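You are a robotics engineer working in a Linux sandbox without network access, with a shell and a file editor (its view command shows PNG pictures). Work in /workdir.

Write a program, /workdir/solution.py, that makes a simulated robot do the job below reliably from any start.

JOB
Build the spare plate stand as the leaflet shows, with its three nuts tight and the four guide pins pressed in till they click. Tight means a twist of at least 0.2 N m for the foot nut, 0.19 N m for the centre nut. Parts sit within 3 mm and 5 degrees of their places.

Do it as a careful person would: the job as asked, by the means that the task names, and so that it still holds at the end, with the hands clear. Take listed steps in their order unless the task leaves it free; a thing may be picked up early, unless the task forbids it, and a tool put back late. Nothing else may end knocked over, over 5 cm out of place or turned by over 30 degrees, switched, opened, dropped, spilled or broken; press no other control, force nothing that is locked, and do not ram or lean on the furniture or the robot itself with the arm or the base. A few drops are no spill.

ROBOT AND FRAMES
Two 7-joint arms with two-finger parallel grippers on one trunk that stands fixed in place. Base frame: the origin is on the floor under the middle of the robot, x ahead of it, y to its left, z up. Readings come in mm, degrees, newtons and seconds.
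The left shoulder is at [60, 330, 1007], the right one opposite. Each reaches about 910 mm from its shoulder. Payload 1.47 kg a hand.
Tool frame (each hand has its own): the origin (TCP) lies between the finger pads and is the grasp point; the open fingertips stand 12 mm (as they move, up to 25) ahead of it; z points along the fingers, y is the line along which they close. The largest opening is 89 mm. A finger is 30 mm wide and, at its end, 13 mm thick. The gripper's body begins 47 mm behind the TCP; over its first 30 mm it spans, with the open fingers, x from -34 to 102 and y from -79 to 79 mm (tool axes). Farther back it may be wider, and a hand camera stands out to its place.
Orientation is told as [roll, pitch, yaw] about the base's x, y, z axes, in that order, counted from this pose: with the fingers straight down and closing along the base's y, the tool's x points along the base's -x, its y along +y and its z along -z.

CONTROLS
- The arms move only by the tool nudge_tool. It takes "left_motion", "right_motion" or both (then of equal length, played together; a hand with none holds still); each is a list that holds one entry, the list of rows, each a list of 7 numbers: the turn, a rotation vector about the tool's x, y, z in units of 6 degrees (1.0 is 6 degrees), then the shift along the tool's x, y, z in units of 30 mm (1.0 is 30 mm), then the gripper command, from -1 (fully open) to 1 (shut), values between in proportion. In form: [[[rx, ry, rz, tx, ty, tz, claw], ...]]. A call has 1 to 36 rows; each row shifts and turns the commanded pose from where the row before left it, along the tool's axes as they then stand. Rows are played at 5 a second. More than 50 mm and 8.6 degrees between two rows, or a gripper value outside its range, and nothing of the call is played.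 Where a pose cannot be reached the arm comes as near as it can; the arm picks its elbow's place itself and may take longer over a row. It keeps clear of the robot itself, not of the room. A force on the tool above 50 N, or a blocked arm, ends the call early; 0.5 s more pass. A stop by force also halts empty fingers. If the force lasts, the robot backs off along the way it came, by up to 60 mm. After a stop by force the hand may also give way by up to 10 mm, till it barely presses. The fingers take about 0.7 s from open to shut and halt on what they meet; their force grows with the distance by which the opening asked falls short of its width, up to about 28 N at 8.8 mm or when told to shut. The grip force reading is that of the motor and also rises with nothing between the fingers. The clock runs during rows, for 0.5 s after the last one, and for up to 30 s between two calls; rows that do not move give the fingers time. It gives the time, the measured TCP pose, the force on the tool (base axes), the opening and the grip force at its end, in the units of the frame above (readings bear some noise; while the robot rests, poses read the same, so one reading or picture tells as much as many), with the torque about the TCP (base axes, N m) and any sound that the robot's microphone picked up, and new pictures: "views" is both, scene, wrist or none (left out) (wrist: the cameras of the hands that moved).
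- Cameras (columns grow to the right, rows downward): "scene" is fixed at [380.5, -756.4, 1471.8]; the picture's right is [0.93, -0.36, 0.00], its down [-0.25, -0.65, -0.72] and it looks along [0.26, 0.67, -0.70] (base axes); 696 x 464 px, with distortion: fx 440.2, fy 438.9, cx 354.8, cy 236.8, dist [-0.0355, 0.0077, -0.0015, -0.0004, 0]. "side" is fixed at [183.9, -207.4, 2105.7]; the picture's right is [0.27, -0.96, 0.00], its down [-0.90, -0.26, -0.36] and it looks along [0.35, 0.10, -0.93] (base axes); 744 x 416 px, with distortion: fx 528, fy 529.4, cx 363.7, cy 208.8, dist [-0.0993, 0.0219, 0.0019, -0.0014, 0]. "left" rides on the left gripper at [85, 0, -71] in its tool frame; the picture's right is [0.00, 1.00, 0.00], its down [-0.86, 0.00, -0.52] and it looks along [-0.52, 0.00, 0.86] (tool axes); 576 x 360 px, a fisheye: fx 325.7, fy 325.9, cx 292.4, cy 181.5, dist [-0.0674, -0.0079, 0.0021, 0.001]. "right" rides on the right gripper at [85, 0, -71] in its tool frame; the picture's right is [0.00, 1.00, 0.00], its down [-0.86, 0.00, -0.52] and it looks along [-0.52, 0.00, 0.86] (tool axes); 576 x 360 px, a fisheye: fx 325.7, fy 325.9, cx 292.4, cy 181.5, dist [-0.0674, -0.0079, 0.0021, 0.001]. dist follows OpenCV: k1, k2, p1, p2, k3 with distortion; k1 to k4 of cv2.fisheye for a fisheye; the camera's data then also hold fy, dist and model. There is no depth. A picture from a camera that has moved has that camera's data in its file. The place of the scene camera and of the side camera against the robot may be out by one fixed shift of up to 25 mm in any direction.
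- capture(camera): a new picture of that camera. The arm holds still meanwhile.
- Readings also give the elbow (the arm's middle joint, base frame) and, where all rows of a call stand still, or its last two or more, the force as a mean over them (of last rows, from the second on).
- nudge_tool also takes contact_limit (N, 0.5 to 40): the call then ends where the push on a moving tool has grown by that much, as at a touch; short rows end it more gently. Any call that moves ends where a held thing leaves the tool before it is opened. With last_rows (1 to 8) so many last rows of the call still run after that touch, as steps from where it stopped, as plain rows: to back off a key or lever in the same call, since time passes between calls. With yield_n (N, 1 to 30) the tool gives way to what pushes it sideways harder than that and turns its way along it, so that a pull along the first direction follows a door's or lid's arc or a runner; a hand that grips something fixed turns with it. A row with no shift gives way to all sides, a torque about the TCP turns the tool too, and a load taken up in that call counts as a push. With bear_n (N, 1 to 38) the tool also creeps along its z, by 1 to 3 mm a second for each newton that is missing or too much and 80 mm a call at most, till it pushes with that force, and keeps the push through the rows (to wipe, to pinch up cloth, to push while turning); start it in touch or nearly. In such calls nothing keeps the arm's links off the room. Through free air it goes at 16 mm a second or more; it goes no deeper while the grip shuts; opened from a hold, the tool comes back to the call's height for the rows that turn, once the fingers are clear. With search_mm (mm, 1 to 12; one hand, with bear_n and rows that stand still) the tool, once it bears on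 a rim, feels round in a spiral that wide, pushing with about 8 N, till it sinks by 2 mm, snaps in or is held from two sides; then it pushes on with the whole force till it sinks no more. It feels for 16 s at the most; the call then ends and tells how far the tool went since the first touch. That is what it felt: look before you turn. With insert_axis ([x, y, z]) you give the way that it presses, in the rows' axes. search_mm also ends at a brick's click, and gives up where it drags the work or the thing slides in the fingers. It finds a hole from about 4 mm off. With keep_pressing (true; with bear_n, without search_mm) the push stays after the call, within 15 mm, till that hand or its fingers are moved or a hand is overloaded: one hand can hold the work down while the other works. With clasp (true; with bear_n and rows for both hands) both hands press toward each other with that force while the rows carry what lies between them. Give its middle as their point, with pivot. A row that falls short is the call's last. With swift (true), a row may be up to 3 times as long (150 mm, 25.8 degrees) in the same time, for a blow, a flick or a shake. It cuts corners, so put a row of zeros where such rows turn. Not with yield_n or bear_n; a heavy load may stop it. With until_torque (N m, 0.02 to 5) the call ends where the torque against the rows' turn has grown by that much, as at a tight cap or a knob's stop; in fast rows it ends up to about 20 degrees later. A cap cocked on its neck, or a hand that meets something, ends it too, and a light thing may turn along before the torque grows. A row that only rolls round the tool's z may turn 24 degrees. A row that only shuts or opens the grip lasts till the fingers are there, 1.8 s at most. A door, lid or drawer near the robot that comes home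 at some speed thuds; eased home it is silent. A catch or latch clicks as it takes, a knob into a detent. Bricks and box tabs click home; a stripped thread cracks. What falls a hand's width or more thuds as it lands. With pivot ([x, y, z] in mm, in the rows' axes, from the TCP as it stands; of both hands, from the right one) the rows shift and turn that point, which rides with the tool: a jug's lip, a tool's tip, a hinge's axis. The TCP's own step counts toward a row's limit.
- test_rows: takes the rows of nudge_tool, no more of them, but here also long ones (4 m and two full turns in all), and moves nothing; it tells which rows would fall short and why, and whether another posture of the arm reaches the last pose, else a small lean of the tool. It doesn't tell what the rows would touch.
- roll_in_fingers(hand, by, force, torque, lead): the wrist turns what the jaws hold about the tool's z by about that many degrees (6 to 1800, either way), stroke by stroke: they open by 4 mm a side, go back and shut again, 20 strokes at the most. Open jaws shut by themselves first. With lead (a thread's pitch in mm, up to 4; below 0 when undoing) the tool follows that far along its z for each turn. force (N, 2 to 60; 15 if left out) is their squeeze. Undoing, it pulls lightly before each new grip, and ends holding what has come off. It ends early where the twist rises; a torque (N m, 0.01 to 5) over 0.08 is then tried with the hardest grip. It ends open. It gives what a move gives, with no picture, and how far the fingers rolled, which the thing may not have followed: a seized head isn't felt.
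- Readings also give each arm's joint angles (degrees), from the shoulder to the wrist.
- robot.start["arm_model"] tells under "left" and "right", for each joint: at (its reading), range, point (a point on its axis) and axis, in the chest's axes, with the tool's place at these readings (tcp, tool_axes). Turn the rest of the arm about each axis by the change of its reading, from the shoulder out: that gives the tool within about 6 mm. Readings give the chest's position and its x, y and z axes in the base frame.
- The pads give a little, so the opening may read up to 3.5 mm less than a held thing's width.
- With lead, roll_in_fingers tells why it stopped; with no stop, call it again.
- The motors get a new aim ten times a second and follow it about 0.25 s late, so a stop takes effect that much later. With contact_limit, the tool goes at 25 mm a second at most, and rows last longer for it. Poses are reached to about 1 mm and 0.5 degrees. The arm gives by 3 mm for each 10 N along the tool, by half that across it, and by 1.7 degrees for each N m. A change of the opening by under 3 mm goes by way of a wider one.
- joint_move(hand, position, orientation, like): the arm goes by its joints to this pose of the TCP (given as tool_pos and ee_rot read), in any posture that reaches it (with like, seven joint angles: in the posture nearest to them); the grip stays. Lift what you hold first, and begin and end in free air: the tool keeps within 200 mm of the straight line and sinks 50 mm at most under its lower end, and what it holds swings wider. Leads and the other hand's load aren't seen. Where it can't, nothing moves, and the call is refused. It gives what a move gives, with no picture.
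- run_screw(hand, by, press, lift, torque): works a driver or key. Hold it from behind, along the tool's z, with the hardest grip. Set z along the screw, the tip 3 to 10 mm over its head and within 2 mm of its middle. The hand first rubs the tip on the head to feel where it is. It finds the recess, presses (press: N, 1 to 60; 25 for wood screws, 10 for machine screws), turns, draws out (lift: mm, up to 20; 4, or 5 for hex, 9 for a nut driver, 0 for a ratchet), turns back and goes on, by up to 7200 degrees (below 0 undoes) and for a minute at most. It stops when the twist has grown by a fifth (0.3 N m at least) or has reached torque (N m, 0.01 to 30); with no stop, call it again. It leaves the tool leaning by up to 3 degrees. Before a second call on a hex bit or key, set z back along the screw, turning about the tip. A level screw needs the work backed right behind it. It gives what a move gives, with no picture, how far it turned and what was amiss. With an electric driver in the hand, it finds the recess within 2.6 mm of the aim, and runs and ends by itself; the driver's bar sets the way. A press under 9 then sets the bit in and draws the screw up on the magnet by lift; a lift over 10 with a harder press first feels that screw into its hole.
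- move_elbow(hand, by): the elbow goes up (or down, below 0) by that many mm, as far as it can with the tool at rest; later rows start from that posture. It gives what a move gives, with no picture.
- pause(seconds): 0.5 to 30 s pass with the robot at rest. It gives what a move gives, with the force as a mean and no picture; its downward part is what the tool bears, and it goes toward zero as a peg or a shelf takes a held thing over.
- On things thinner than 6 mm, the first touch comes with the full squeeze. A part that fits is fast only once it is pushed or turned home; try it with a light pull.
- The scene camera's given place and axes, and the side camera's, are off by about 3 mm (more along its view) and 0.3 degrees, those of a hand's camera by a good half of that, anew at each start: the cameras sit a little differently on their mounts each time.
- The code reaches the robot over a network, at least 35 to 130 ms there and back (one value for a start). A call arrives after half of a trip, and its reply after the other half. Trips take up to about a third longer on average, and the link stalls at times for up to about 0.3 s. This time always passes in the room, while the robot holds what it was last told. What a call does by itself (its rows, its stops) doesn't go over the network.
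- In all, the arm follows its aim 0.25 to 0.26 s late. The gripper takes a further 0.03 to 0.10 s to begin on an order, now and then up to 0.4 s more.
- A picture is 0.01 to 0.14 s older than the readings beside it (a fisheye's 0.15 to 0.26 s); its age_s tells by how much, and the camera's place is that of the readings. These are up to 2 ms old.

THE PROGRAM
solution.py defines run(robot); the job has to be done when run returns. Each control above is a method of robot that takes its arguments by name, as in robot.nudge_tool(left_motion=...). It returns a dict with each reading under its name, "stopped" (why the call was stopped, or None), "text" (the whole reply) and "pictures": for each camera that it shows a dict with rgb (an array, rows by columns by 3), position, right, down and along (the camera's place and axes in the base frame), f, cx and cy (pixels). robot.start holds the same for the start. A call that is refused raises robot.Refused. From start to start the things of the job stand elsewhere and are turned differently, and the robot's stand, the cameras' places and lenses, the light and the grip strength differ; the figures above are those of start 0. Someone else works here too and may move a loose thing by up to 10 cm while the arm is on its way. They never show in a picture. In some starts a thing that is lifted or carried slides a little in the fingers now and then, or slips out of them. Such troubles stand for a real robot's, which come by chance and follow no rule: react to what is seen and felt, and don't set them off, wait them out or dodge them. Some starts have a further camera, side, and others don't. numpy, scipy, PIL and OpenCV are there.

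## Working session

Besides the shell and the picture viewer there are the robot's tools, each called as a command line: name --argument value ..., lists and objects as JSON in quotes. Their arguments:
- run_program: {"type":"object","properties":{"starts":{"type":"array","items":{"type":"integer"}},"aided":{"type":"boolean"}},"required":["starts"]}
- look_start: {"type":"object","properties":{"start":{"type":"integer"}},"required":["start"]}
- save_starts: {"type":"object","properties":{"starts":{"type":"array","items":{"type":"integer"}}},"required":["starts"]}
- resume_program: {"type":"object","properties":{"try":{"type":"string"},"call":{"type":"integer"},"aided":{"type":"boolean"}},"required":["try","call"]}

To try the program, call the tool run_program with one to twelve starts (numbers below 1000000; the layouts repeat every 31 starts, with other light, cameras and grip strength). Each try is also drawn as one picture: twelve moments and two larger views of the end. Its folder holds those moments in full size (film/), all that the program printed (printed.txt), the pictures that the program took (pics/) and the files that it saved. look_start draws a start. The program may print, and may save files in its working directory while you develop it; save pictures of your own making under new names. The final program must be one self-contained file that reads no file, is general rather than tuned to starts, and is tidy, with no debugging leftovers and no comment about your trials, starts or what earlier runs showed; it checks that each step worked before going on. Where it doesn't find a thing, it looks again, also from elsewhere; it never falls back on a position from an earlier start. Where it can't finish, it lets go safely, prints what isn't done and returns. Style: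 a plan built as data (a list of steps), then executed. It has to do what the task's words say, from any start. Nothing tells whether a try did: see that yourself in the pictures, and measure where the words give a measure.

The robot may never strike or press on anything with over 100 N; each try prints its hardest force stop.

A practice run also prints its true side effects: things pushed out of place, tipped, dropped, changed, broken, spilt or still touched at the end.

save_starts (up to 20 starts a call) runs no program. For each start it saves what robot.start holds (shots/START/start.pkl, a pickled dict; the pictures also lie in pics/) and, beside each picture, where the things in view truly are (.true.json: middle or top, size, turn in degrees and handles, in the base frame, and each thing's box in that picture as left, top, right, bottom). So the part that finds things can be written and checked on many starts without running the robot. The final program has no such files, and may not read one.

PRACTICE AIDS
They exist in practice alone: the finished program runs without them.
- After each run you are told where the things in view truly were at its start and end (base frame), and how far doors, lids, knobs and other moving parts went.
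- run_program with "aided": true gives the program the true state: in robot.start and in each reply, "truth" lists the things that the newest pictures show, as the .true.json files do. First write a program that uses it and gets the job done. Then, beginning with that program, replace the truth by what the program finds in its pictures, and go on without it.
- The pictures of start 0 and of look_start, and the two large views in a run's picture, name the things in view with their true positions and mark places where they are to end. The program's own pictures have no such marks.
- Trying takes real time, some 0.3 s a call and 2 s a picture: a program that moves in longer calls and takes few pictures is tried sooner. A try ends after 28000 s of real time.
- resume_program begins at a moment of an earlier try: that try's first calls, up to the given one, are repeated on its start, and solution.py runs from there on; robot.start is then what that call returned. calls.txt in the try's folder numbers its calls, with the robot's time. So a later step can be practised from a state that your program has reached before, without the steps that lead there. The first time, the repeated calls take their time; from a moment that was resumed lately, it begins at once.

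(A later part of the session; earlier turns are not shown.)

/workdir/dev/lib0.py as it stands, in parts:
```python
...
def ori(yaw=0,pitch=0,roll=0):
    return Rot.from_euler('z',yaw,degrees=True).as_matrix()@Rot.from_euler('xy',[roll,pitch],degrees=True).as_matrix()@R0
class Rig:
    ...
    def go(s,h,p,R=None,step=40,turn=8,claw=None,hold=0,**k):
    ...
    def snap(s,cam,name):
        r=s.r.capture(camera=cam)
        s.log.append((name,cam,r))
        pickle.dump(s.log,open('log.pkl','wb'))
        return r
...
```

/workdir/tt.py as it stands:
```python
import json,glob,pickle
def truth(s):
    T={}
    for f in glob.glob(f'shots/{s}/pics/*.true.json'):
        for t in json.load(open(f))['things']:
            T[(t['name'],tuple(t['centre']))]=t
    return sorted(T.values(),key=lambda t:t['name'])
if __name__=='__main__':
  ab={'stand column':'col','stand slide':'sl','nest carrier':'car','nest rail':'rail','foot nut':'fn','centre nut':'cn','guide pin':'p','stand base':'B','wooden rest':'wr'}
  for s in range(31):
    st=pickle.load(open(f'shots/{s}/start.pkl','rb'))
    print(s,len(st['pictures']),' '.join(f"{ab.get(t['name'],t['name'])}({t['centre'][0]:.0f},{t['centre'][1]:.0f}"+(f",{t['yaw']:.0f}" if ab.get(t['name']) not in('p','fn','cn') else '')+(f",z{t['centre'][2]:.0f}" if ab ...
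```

View /tmp/a.png

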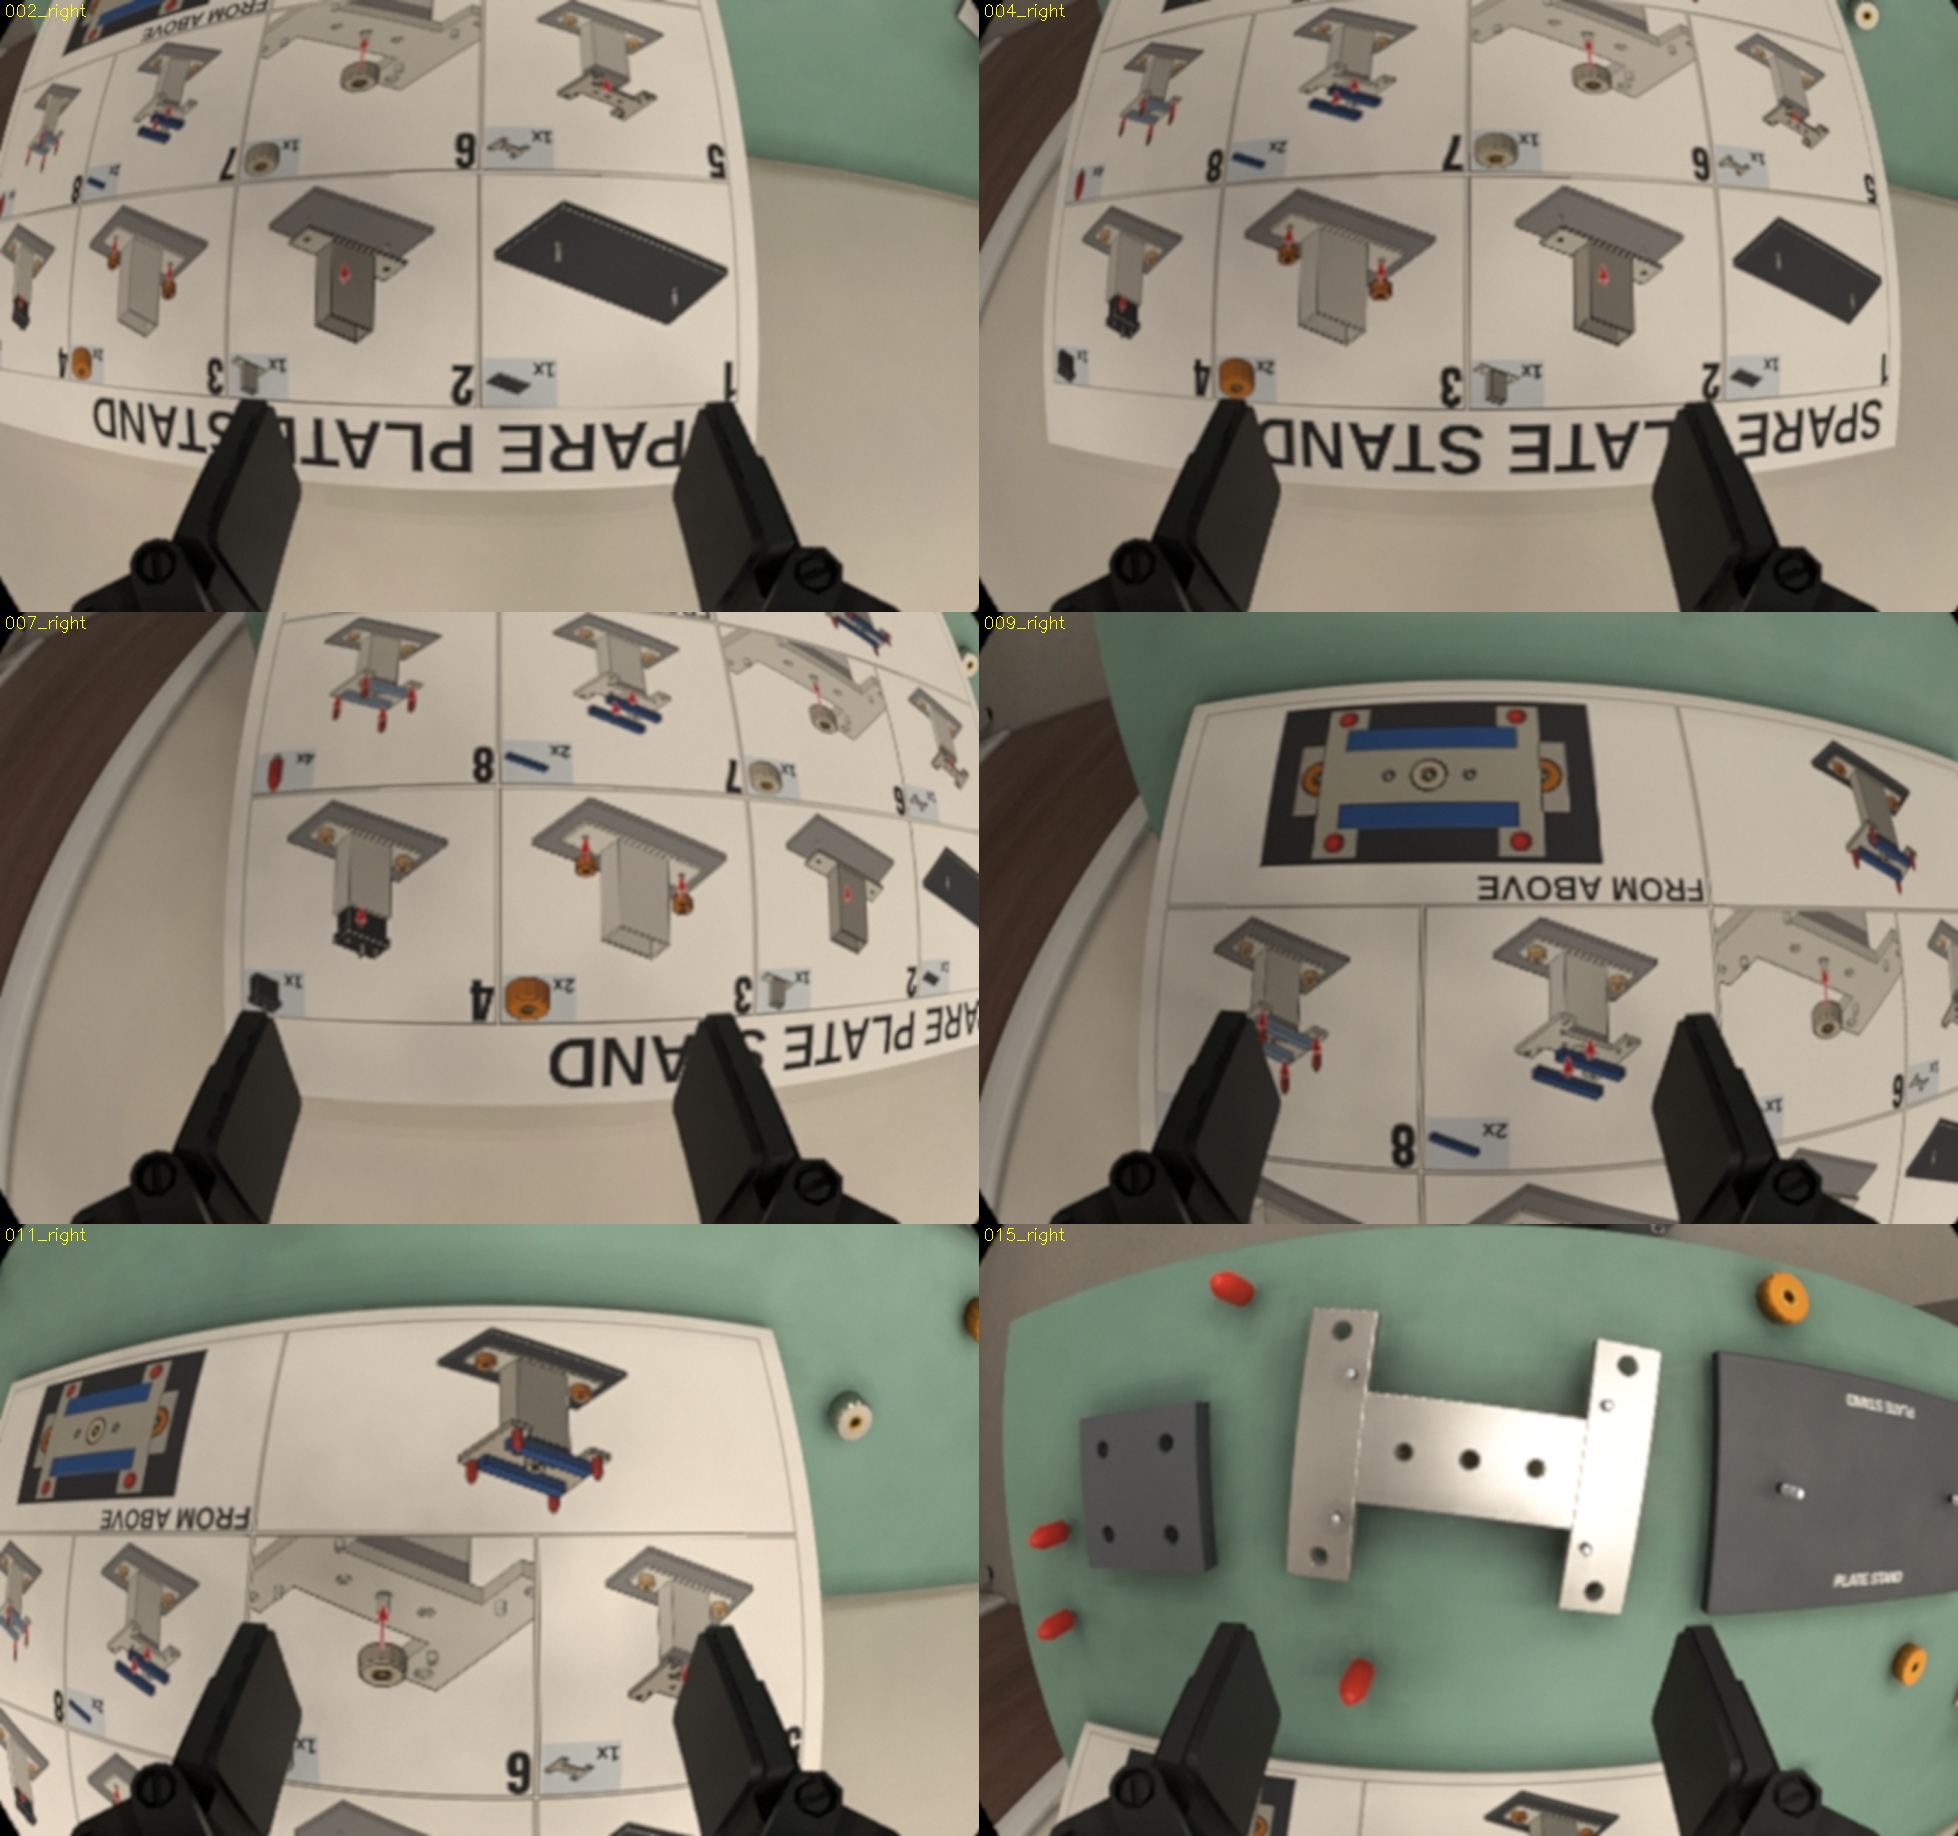

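View /tmp/b.png

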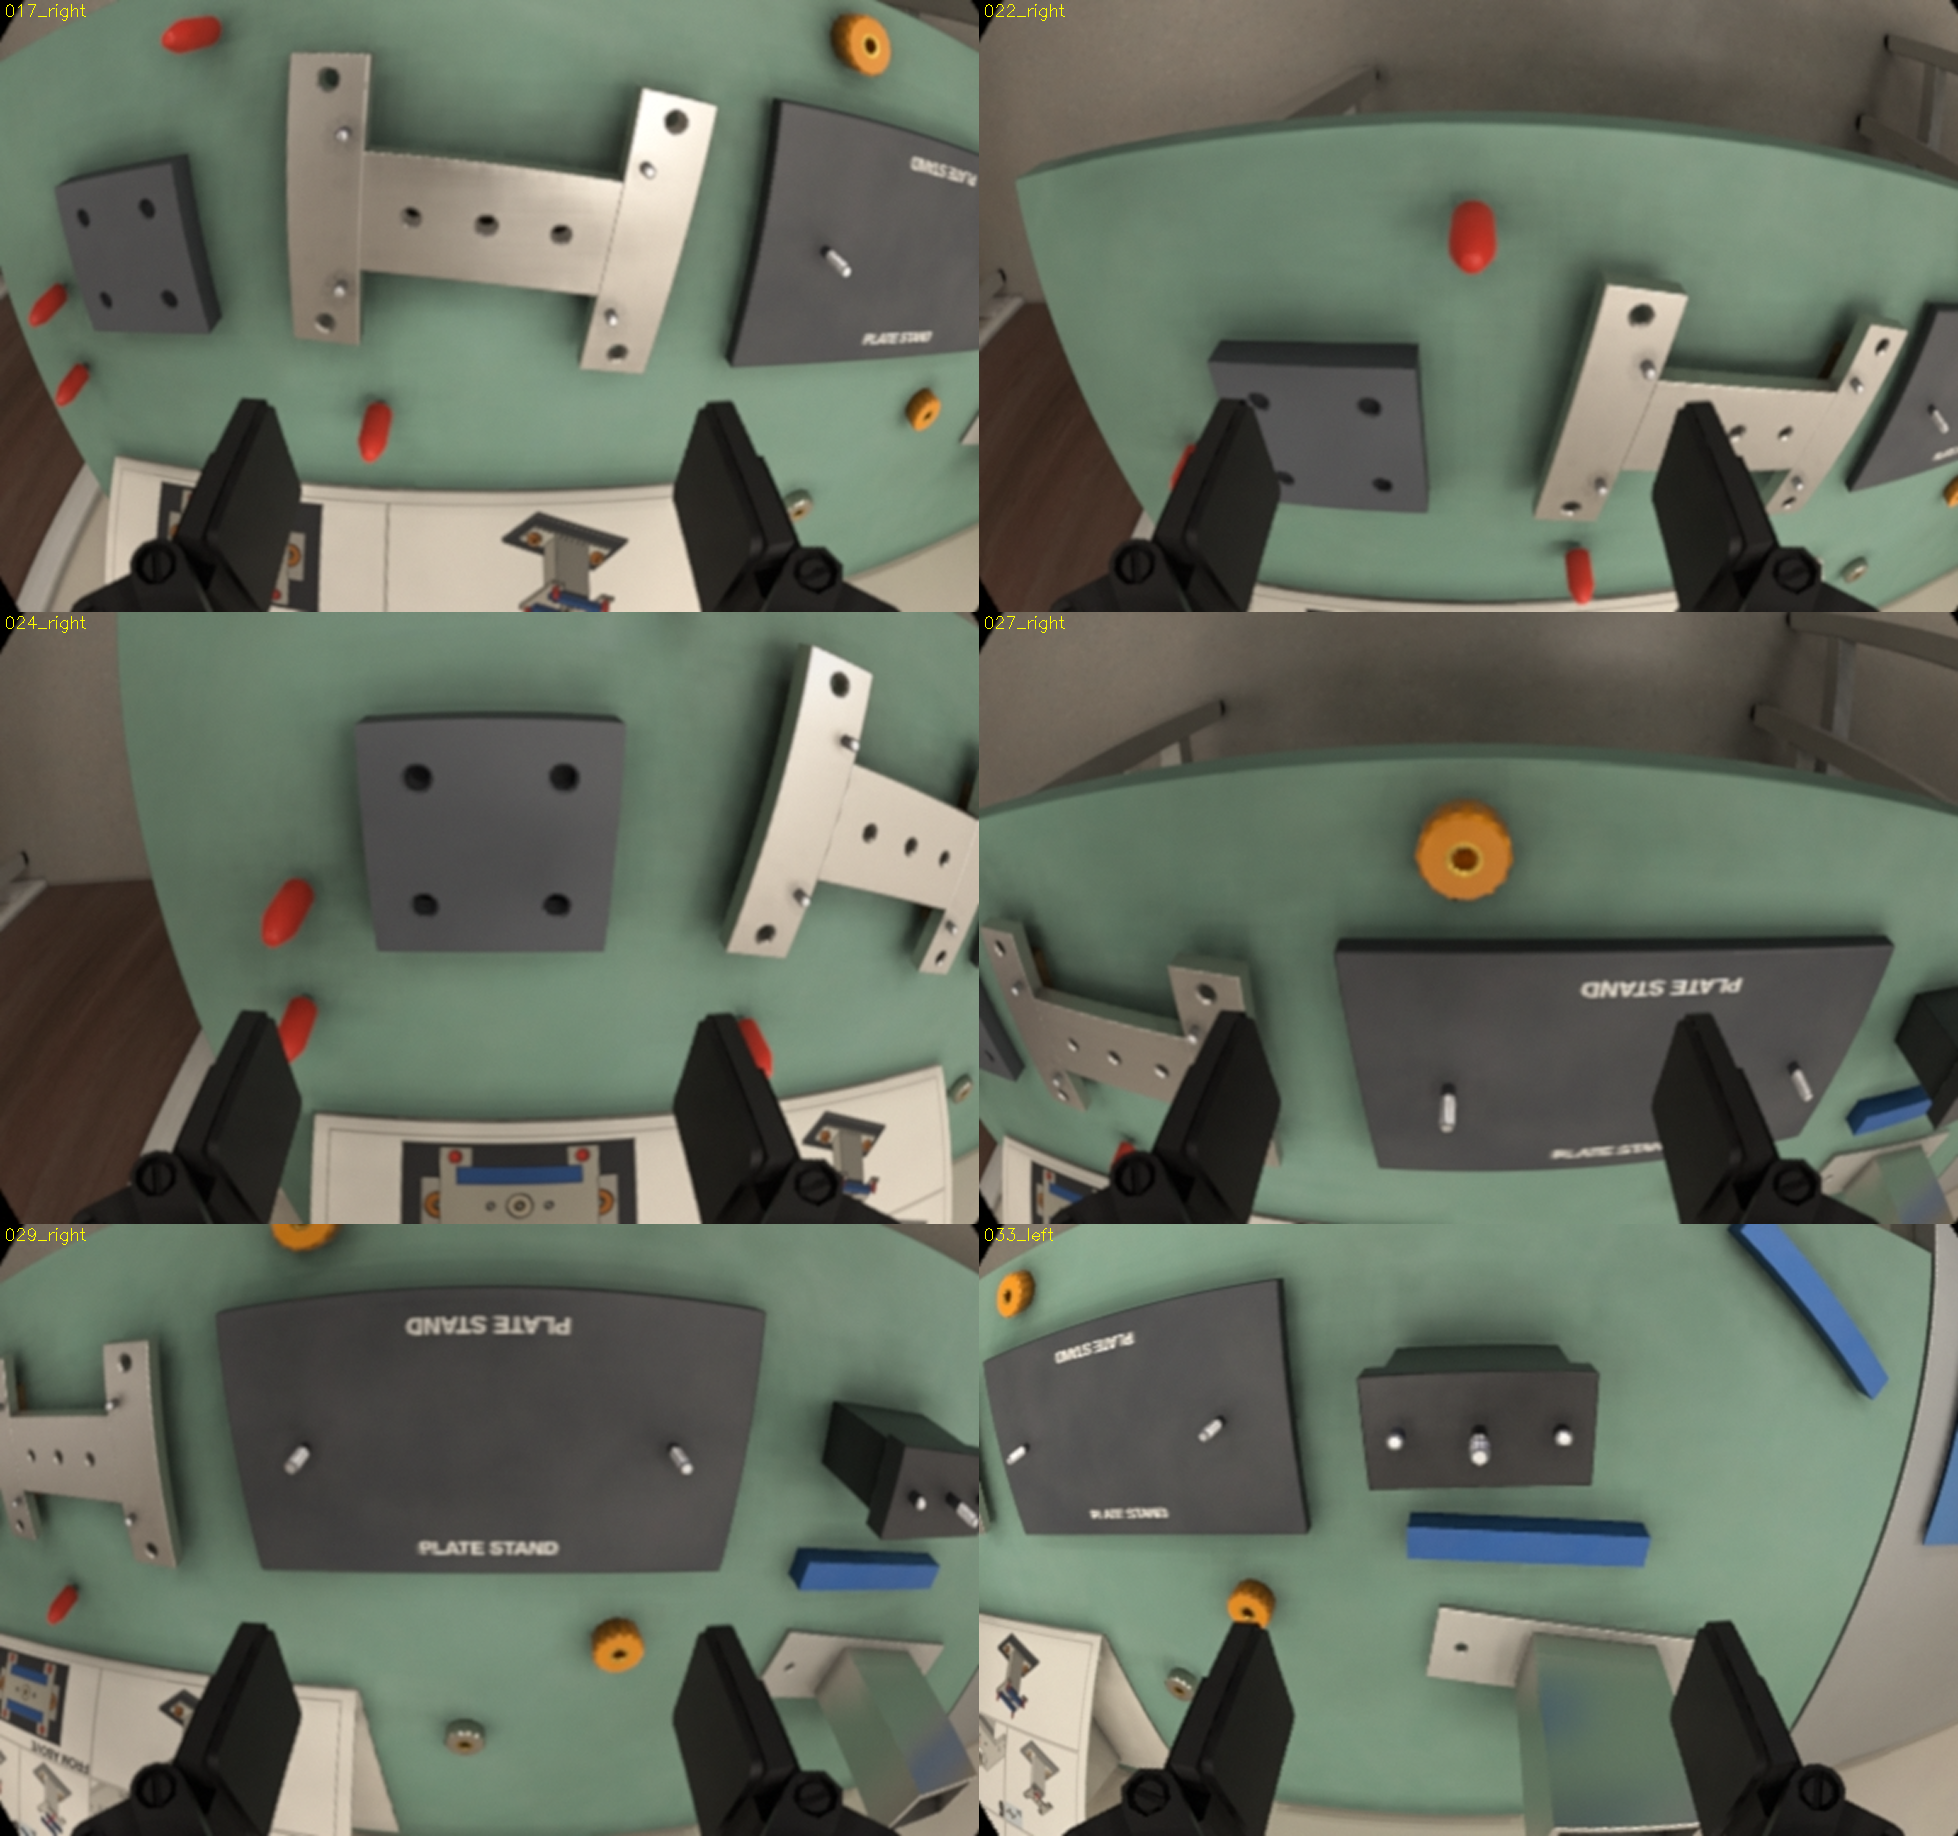

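View /tmp/c.png

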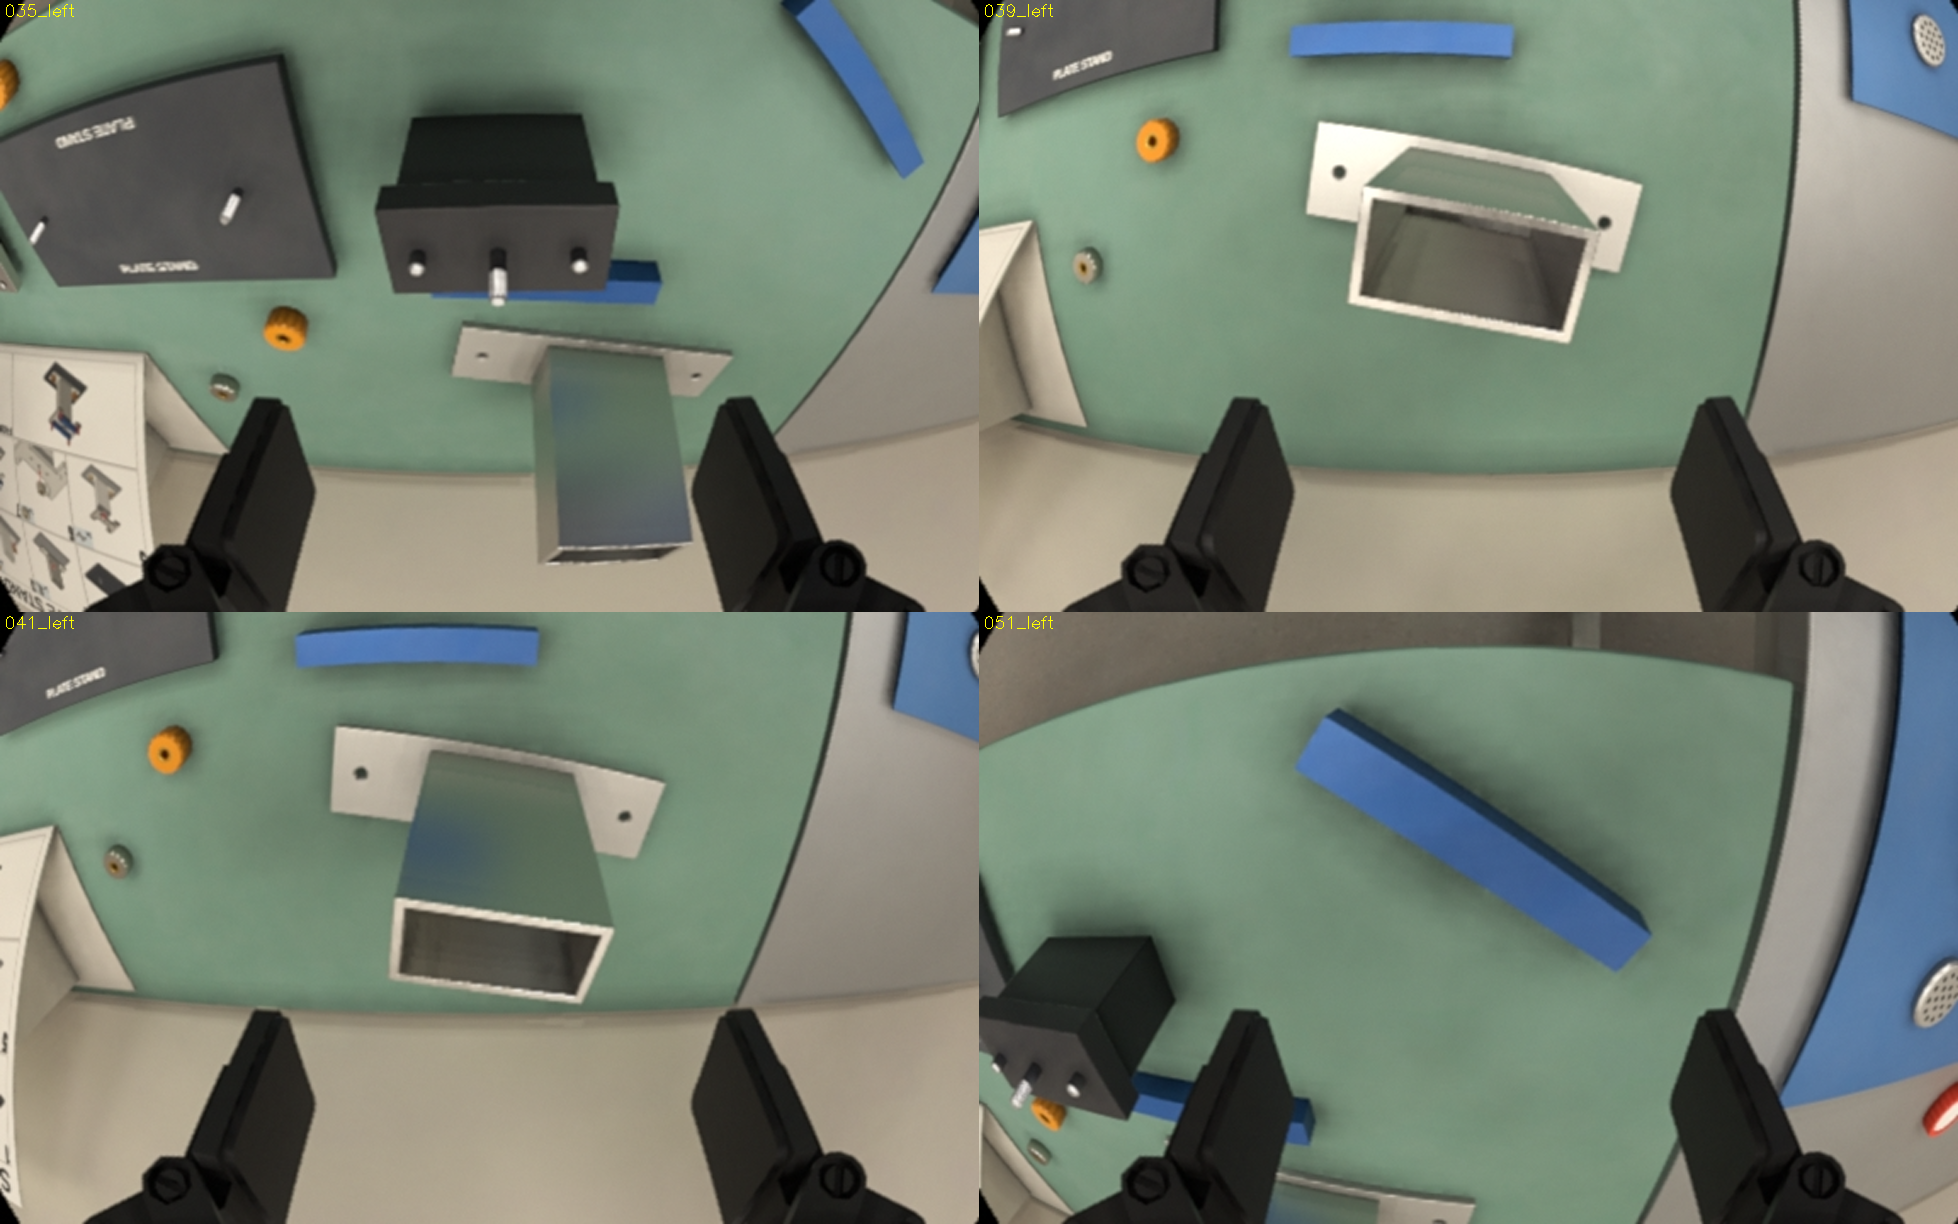

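```bash
cd /workdir; python3 -c "
from tt import *
import collections
d=collections.defaultdict(set)
for s in range(31):
  for t in truth(s): d[t['name']].add(tuple(t['size']))
print(dict(d))
import math
for s in range(31):
  o=[]
  for t in truth(s):
    x,y,z=t['centre']
    dl,dr=math.hypot(x-60,y-330),math.hypot(x-60,y+330)
    if min(dl,dr)>700 and t['name']!='leaflet':
        az=math.degrees(math.atan2(y-(330 if dl<dr else -330),x-60))
        o.append(f\"{t['name']} {min(dl,dr):.0f}{'L' if dl<dr else 'R'}\"+('' if t['size'][0]<30 else f\" off{abs((t['yaw']-az+90)%180-90):.0f}\"))
  print(s,o)
"
cat > dev/e2.py <<'E'
def run(robot):
    g=Rig(robot)
    def show(tag,h='right'):
        r=g.last; print(tag,r['time'],r[h+'_tool_pos'],r[h+'_ee_rot'],r[h+'_ft_force'],r[h+'_gripper_width'],r[h+'_finger_force'],r[h+'_joint angles'],r['stopped'])
    def n(rows,h='right',**k):
        g.last=robot.nudge_tool(**{h+'_motion':[rows]},**k)
    g.last=robot.joint_move(hand='right',position=[470,-450,950],orientation=[0,0,180],like=[-15,10,0,110,0,70,0]); show('jm'); print(g.last['text'])
    for i in range(3): n([[0,0,0,0,0,0,-1]]); show('zero')
    for i in range(2):
        n([[0,0,0,1,0,0,-1]]*3); show('+90'); g.last=robot.pause(seconds=1); show('pause')
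    for i in range(2):
        n([[0,0,0,-1,0,0,-1]]*3); show('-90')
    for i in range(4):
        n([[0,0,0,0.01,0,0,-1]]); show('+.3')
    for i in range(4):
        n([[0,0,0,-0.01,0,0,-1]]); show('-.3')
    for i in range(3):
        n([[0,0,0,0,0.02,0,-1]]); show('y+.6')
    for i in range(3):
        n([[0,0,0,0,-0.02,0,-1]]); show('y-.6')
    print(robot.test_rows(right_motion=[[[0,0,0,15,0,0,-1]]]))
    print(robot.test_rows(right_motion=[[[0,0,0,1,0,0,-1]]]))
    g.go('right',(520,-480,790),ori(180))
    for c in (-1,-0.5,0,0.4,0.7,1):
        n([[0,0,0,0,0,0,c]]); show('claw%s'%c)
        g.snap('right','claw')
        n([[0,0,0,0,0,0.1,c]]*20,contact_limit=3); show('touch')
        if c==-1: print(g.last['text'])
        g.last=robot.pause(seconds=0.5); show('pause')
        g.claw['right']=c
        g.go('right',(520,-480,790),ori(180))
    g.go('right',(450,-300,1000),ori(180),claw=-1)
    g.go('right',(450,-100,1000),ori(180))
    g.last=robot.joint_move(hand='left',position=[450,200,1120],orientation=[-90,0,0]); show('jm','left')
    g.snap('left','hand'); g.snap('scene','hand')
    g.go('right',(450,-100,1000),ori(270))
    g.snap('left','hand'); g.snap('scene','hand')
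    g.go('right',(450,-100,1000),ori(180),claw=0.6)
    g.snap('left','hand')
    g.go('right',(450,-100,1000),ori(90))
    g.snap('left','hand'); g.snap('scene','hand')
E
cat dev/lib0.py dev/e2.py > solution.py
```

```text
{'centre nut': {(26.0, 26.0, 13.0)}, 'foot nut': {(28.0, 28.0, 16.0)}, 'guide pin': {(14.0, 14.0, 39.0)}, 'nest carrier': {(154.0, 120.0, 17.0)}, 'nest rail': {(122.0, 18.0, 16.0)}, 'stand base': {(230.0, 130.0, 34.0)}, 'stand column': {(190.0, 56.0, 136.0)}, 'stand slide': {(81.0, 43.0, 91.0)}, 'wooden rest': {(122.0, 76.0, 12.0)}, 'parts holder': {(84.0, 84.0, 17.0)}, 'tin lid': {(182.0, 354.0, 34.0)}, 'leaflet': {(420.0, 193.0, 265.0)}, 'steriliser tin': {(182.0, 354.0, 36.0)}}
0 ['foot nut 765R', 'stand column 780L off68']
1 ['centre nut 707L', 'nest rail 800L off16', 'stand slide 815L off35']
2 ['foot nut 757L', 'stand column 717L off78']
3 ['foot nut 859L', 'guide pin 713R', 'stand slide 749L off30']
4 ['foot nut 854L', 'stand slide 869L off53']
5 ['stand column 767L off64']
6 ['centre nut 721L']
7 ['centre nut 782R', 'nest rail 828L off64']
8 ['stand column 762L off62']
9 []
10 ['stand column 710L off61']
11 ['foot nut 775R']
12 ['centre nut 844L', 'foot nut 713L', 'stand column 743L off0']
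13 ['foot nut 712L']
14 ['foot nut 743L', 'stand column 716L off16']
15 ['foot nut 757R']
16 ['centre nut 822R', 'stand slide 723L off14']
17 ['centre nut 758L', 'stand column 717L off45']
18 ['centre nut 732L']
19 ['foot nut 739R']
20 []
21 []
22 ['stand column 804L off43', 'stand slide 760L off74']
23 ['nest rail 711L off16']
24 ['centre nut 737L', 'foot nut 702R', 'stand slide 842L off39']
25 []
26 ['foot nut 775R', 'nest rail 713L off86', 'stand column 838L off52']
27 []
28 ['nest rail 728L off70']
29 ['foot nut 782L', 'nest rail 830L off77', 'stand column 716L off81']
30 []
```

run_program --starts '[6]' --aided true

```text
start 6: the program ran to its end; ended at 82 s after 70 calls; force stops 0; side effects: none; picture: runs/004_start6/film.png
truly, at the start (base frame, mm): stand column middle [692.0, 344.0, 808.0], turned 79.0 degrees; stand slide middle [519.0, 277.0, 785.0], turned 91.0 degrees; nest carrier middle [520.0, -156.0, 760.0], turned -97.0 degrees; nest rail middle [465.0, 447.0, 748.0], turned 54.0 degrees; nest rail middle [600.0, 303.0, 748.0], turned 87.0 degrees; foot nut middle [645.0, 144.0, 748.0], turned -22.0 degrees; foot nut middle [431.0, 4.0, 748.0], turned 135.0 degrees; centre nut middle [728.0, 59.0, 746.0], turned -70.0 degrees; guide pin middle [609.0, -412.0, 759.0], turned -20.0 degrees; guide pin middle [624.0, -211.0, 759.0], turned 63.0 degrees; guide pin middle [553.0, -403.0, 759.0], turned 138.0 degrees; guide pin middle [435.0, -268.0, 759.0], turned -24.0 degrees; wooden rest middle [520.0, -156.0, 746.0], turned -97.0 degrees; stand base middle [530.0, 75.0, 757.0], turned -90.0 degrees; parts holder middle [530.0, -330.0, 748.0], turned -90.0 degrees; leaflet middle [784.0, -215.0, 873.0], turned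 -90.0 degrees
truly, at the end (base frame, mm): stand column middle [692.0, 344.0, 808.0], turned 79.0 degrees; stand slide middle [519.0, 277.0, 785.0], turned 91.0 degrees; nest carrier middle [520.0, -156.0, 760.0], turned -97.0 degrees; nest rail middle [465.0, 447.0, 748.0], turned 54.0 degrees; nest rail middle [600.0, 303.0, 748.0], turned 87.0 degrees; foot nut middle [645.0, 144.0, 748.0], turned -22.0 degrees; foot nut middle [431.0, 4.0, 748.0], turned 135.0 degrees; centre nut middle [728.0, 59.0, 746.0], turned -70.0 degrees; guide pin middle [609.0, -412.0, 759.0], turned -20.0 degrees; guide pin middle [624.0, -211.0, 759.0], turned 63.0 degrees; guide pin middle [553.0, -403.0, 759.0], turned 138.0 degrees; guide pin middle [435.0, -268.0, 759.0], turned -24.0 degrees; wooden rest middle [520.0, -156.0, 746.0], turned -97.0 degrees; stand base middle [530.0, 75.0, 757.0], turned -90.0 degrees; parts holder middle [530.0, -330.0, 748.0], turned -90.0 degrees; leaflet middle [784.0, -215.0, 873.0], turned -90.0 degrees
g as the tool got
pause 50.3 [520.2, -479.7, 765.0] [-0.2, 0.2, 180.0] [-0.3, -0.1, 0.3] 26.3 0.0 [-16.8, 21.9, -1.3, 125.6, 1.4, 32.4, -19.1] None
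go right [ 520 -480  790] err [-0.3  0.1 -0.4] [-0.3  0.   0. ] F [-1.1, -0.3, 0.4] w 26.3 t 51.0  [-16.2, 18.6, -1.8, 125.5, 0.6, 35.8, -18.4]
claw0.7 52.0 [519.7, -480.0, 790.7] [0.3, 0.1, -180.0] [0.8, 0.4, -0.4] 12.6 0.0 [-16.2, 18.5, -1.8, 125.4, 0.6, 35.9, -18.4] None
touch 54.6 [519.9, -480.0, 765.3] [0.2, 0.0, -180.0] [-0.1, 0.0, 0.2] 12.6 0.0 [-16.3, 21.9, -1.7, 125.6, 0.8, 32.4, -18.5] stopped in row 10 (right hand): the force on the tool changed by as much as was asked; the commanded pose now lies on the row's line, as far along as the tool got
pause 55.7 [519.9, -480.0, 765.3] [0.3, 0.1, -180.0] [-1.0, 0.1, 0.6] 12.6 0.0 [-16.3, 21.9, -1.7, 125.7, 0.8, 32.3, -18.5] None
go right [ 520 -480  790] err [-0.1  1.2 -0.3] [ 0.3  0.3 -0. ] F [0.6, -0.6, 0.1] w 12.6 t 56.6  [-16.5, 18.8, -1.5, 125.0, 1.2, 36.6, -18.9]
claw1 57.5 [519.9, -478.8, 789.8] [-0.4, -0.3, 180.0] [0.4, 0.2, 0.4] 0.2 23.0 [-16.5, 18.8, -1.5, 125.0, 1.3, 36.6, -18.9] None
touch 60.4 [519.9, -479.9, 764.3] [-0.4, -0.3, 180.0] [-0.5, -0.1, -0.8] 0.2 22.7 [-16.6, 22.2, -1.5, 125.1, 1.5, 33.0, -19.2] stopped in row 11 (right hand): the force on the tool changed by as much as was asked; the commanded pose now lies on the row's line, as far along as the tool got
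pause 61.4 [520.1, -479.9, 764.3] [-0.4, -0.3, 180.0] [1.1, 0.0, -0.5] 0.2 22.6 [-16.6, 22.3, -1.5, 125.1, 1.5, 33.0, -19.2] None
go right [ 520 -480  790] err [-0.3  1.4 -0.7] [-0.3 -0.1 -0. ] F [0.6, 0.2, -0.1] w 0.2 t 62.2  [-15.9, 18.5, -1.9, 125.6, 0.7, 35.6, -18.3]
go right [ 450 -300 1000] err [-0.6  0.2 -1.1] [-0.3  0.  -0.1] F [-0.1, 0.2, -0.6] w 89.0 t 64.3  [-4.2, -16.5, 8.0, 128.4, 2.1, 68.0, 2.7]
go right [ 450 -100 1000] err [ 0.2 -0.3  5.4] [0.2 0.  0.1] F [0.3, -0.5, -0.5] w 89.0 t 65.9  [5.9, -5.0, 23.7, 115.7, 2.3, 68.8, 28.5]
jm 72.0 [449.8, 200.1, 1120.0] [-89.9, 0.0, 0.0] [-0.3, -0.3, 0.1] 88.8 0.0 [-15.8, -5.1, -3.6, 130.8, 78.1, 105.5, 142.7] None
go right [ 450 -100 1000] err [ 0.4  0.6 -1.9] [0.1 0.2 0. ] F [-0.7, -0.7, -0.3] w 89.0 t 75.2  [9.9, -4.3, 19.9, 116.2, 1.8, 67.9, -60.9]
go right [ 450 -100 1000] err [-0.4 -0.4  0.3] [-0.1 -0.2 -0.2] F [-0.6, 1.1, 0.2] w 17.2 t 78.3  [7.1, -4.9, 22.7, 116.4, 1.8, 68.0, 29.3]
go right [ 450 -100 1000] err [-0.3 -0.6  0.3] [-0.2  0.  -0.1] F [1.2, 0.1, 0.0] w 17.2 t 81.4  [4.0, -4.9, 25.7, 116.3, 2.1, 68.3, 118.8]
```

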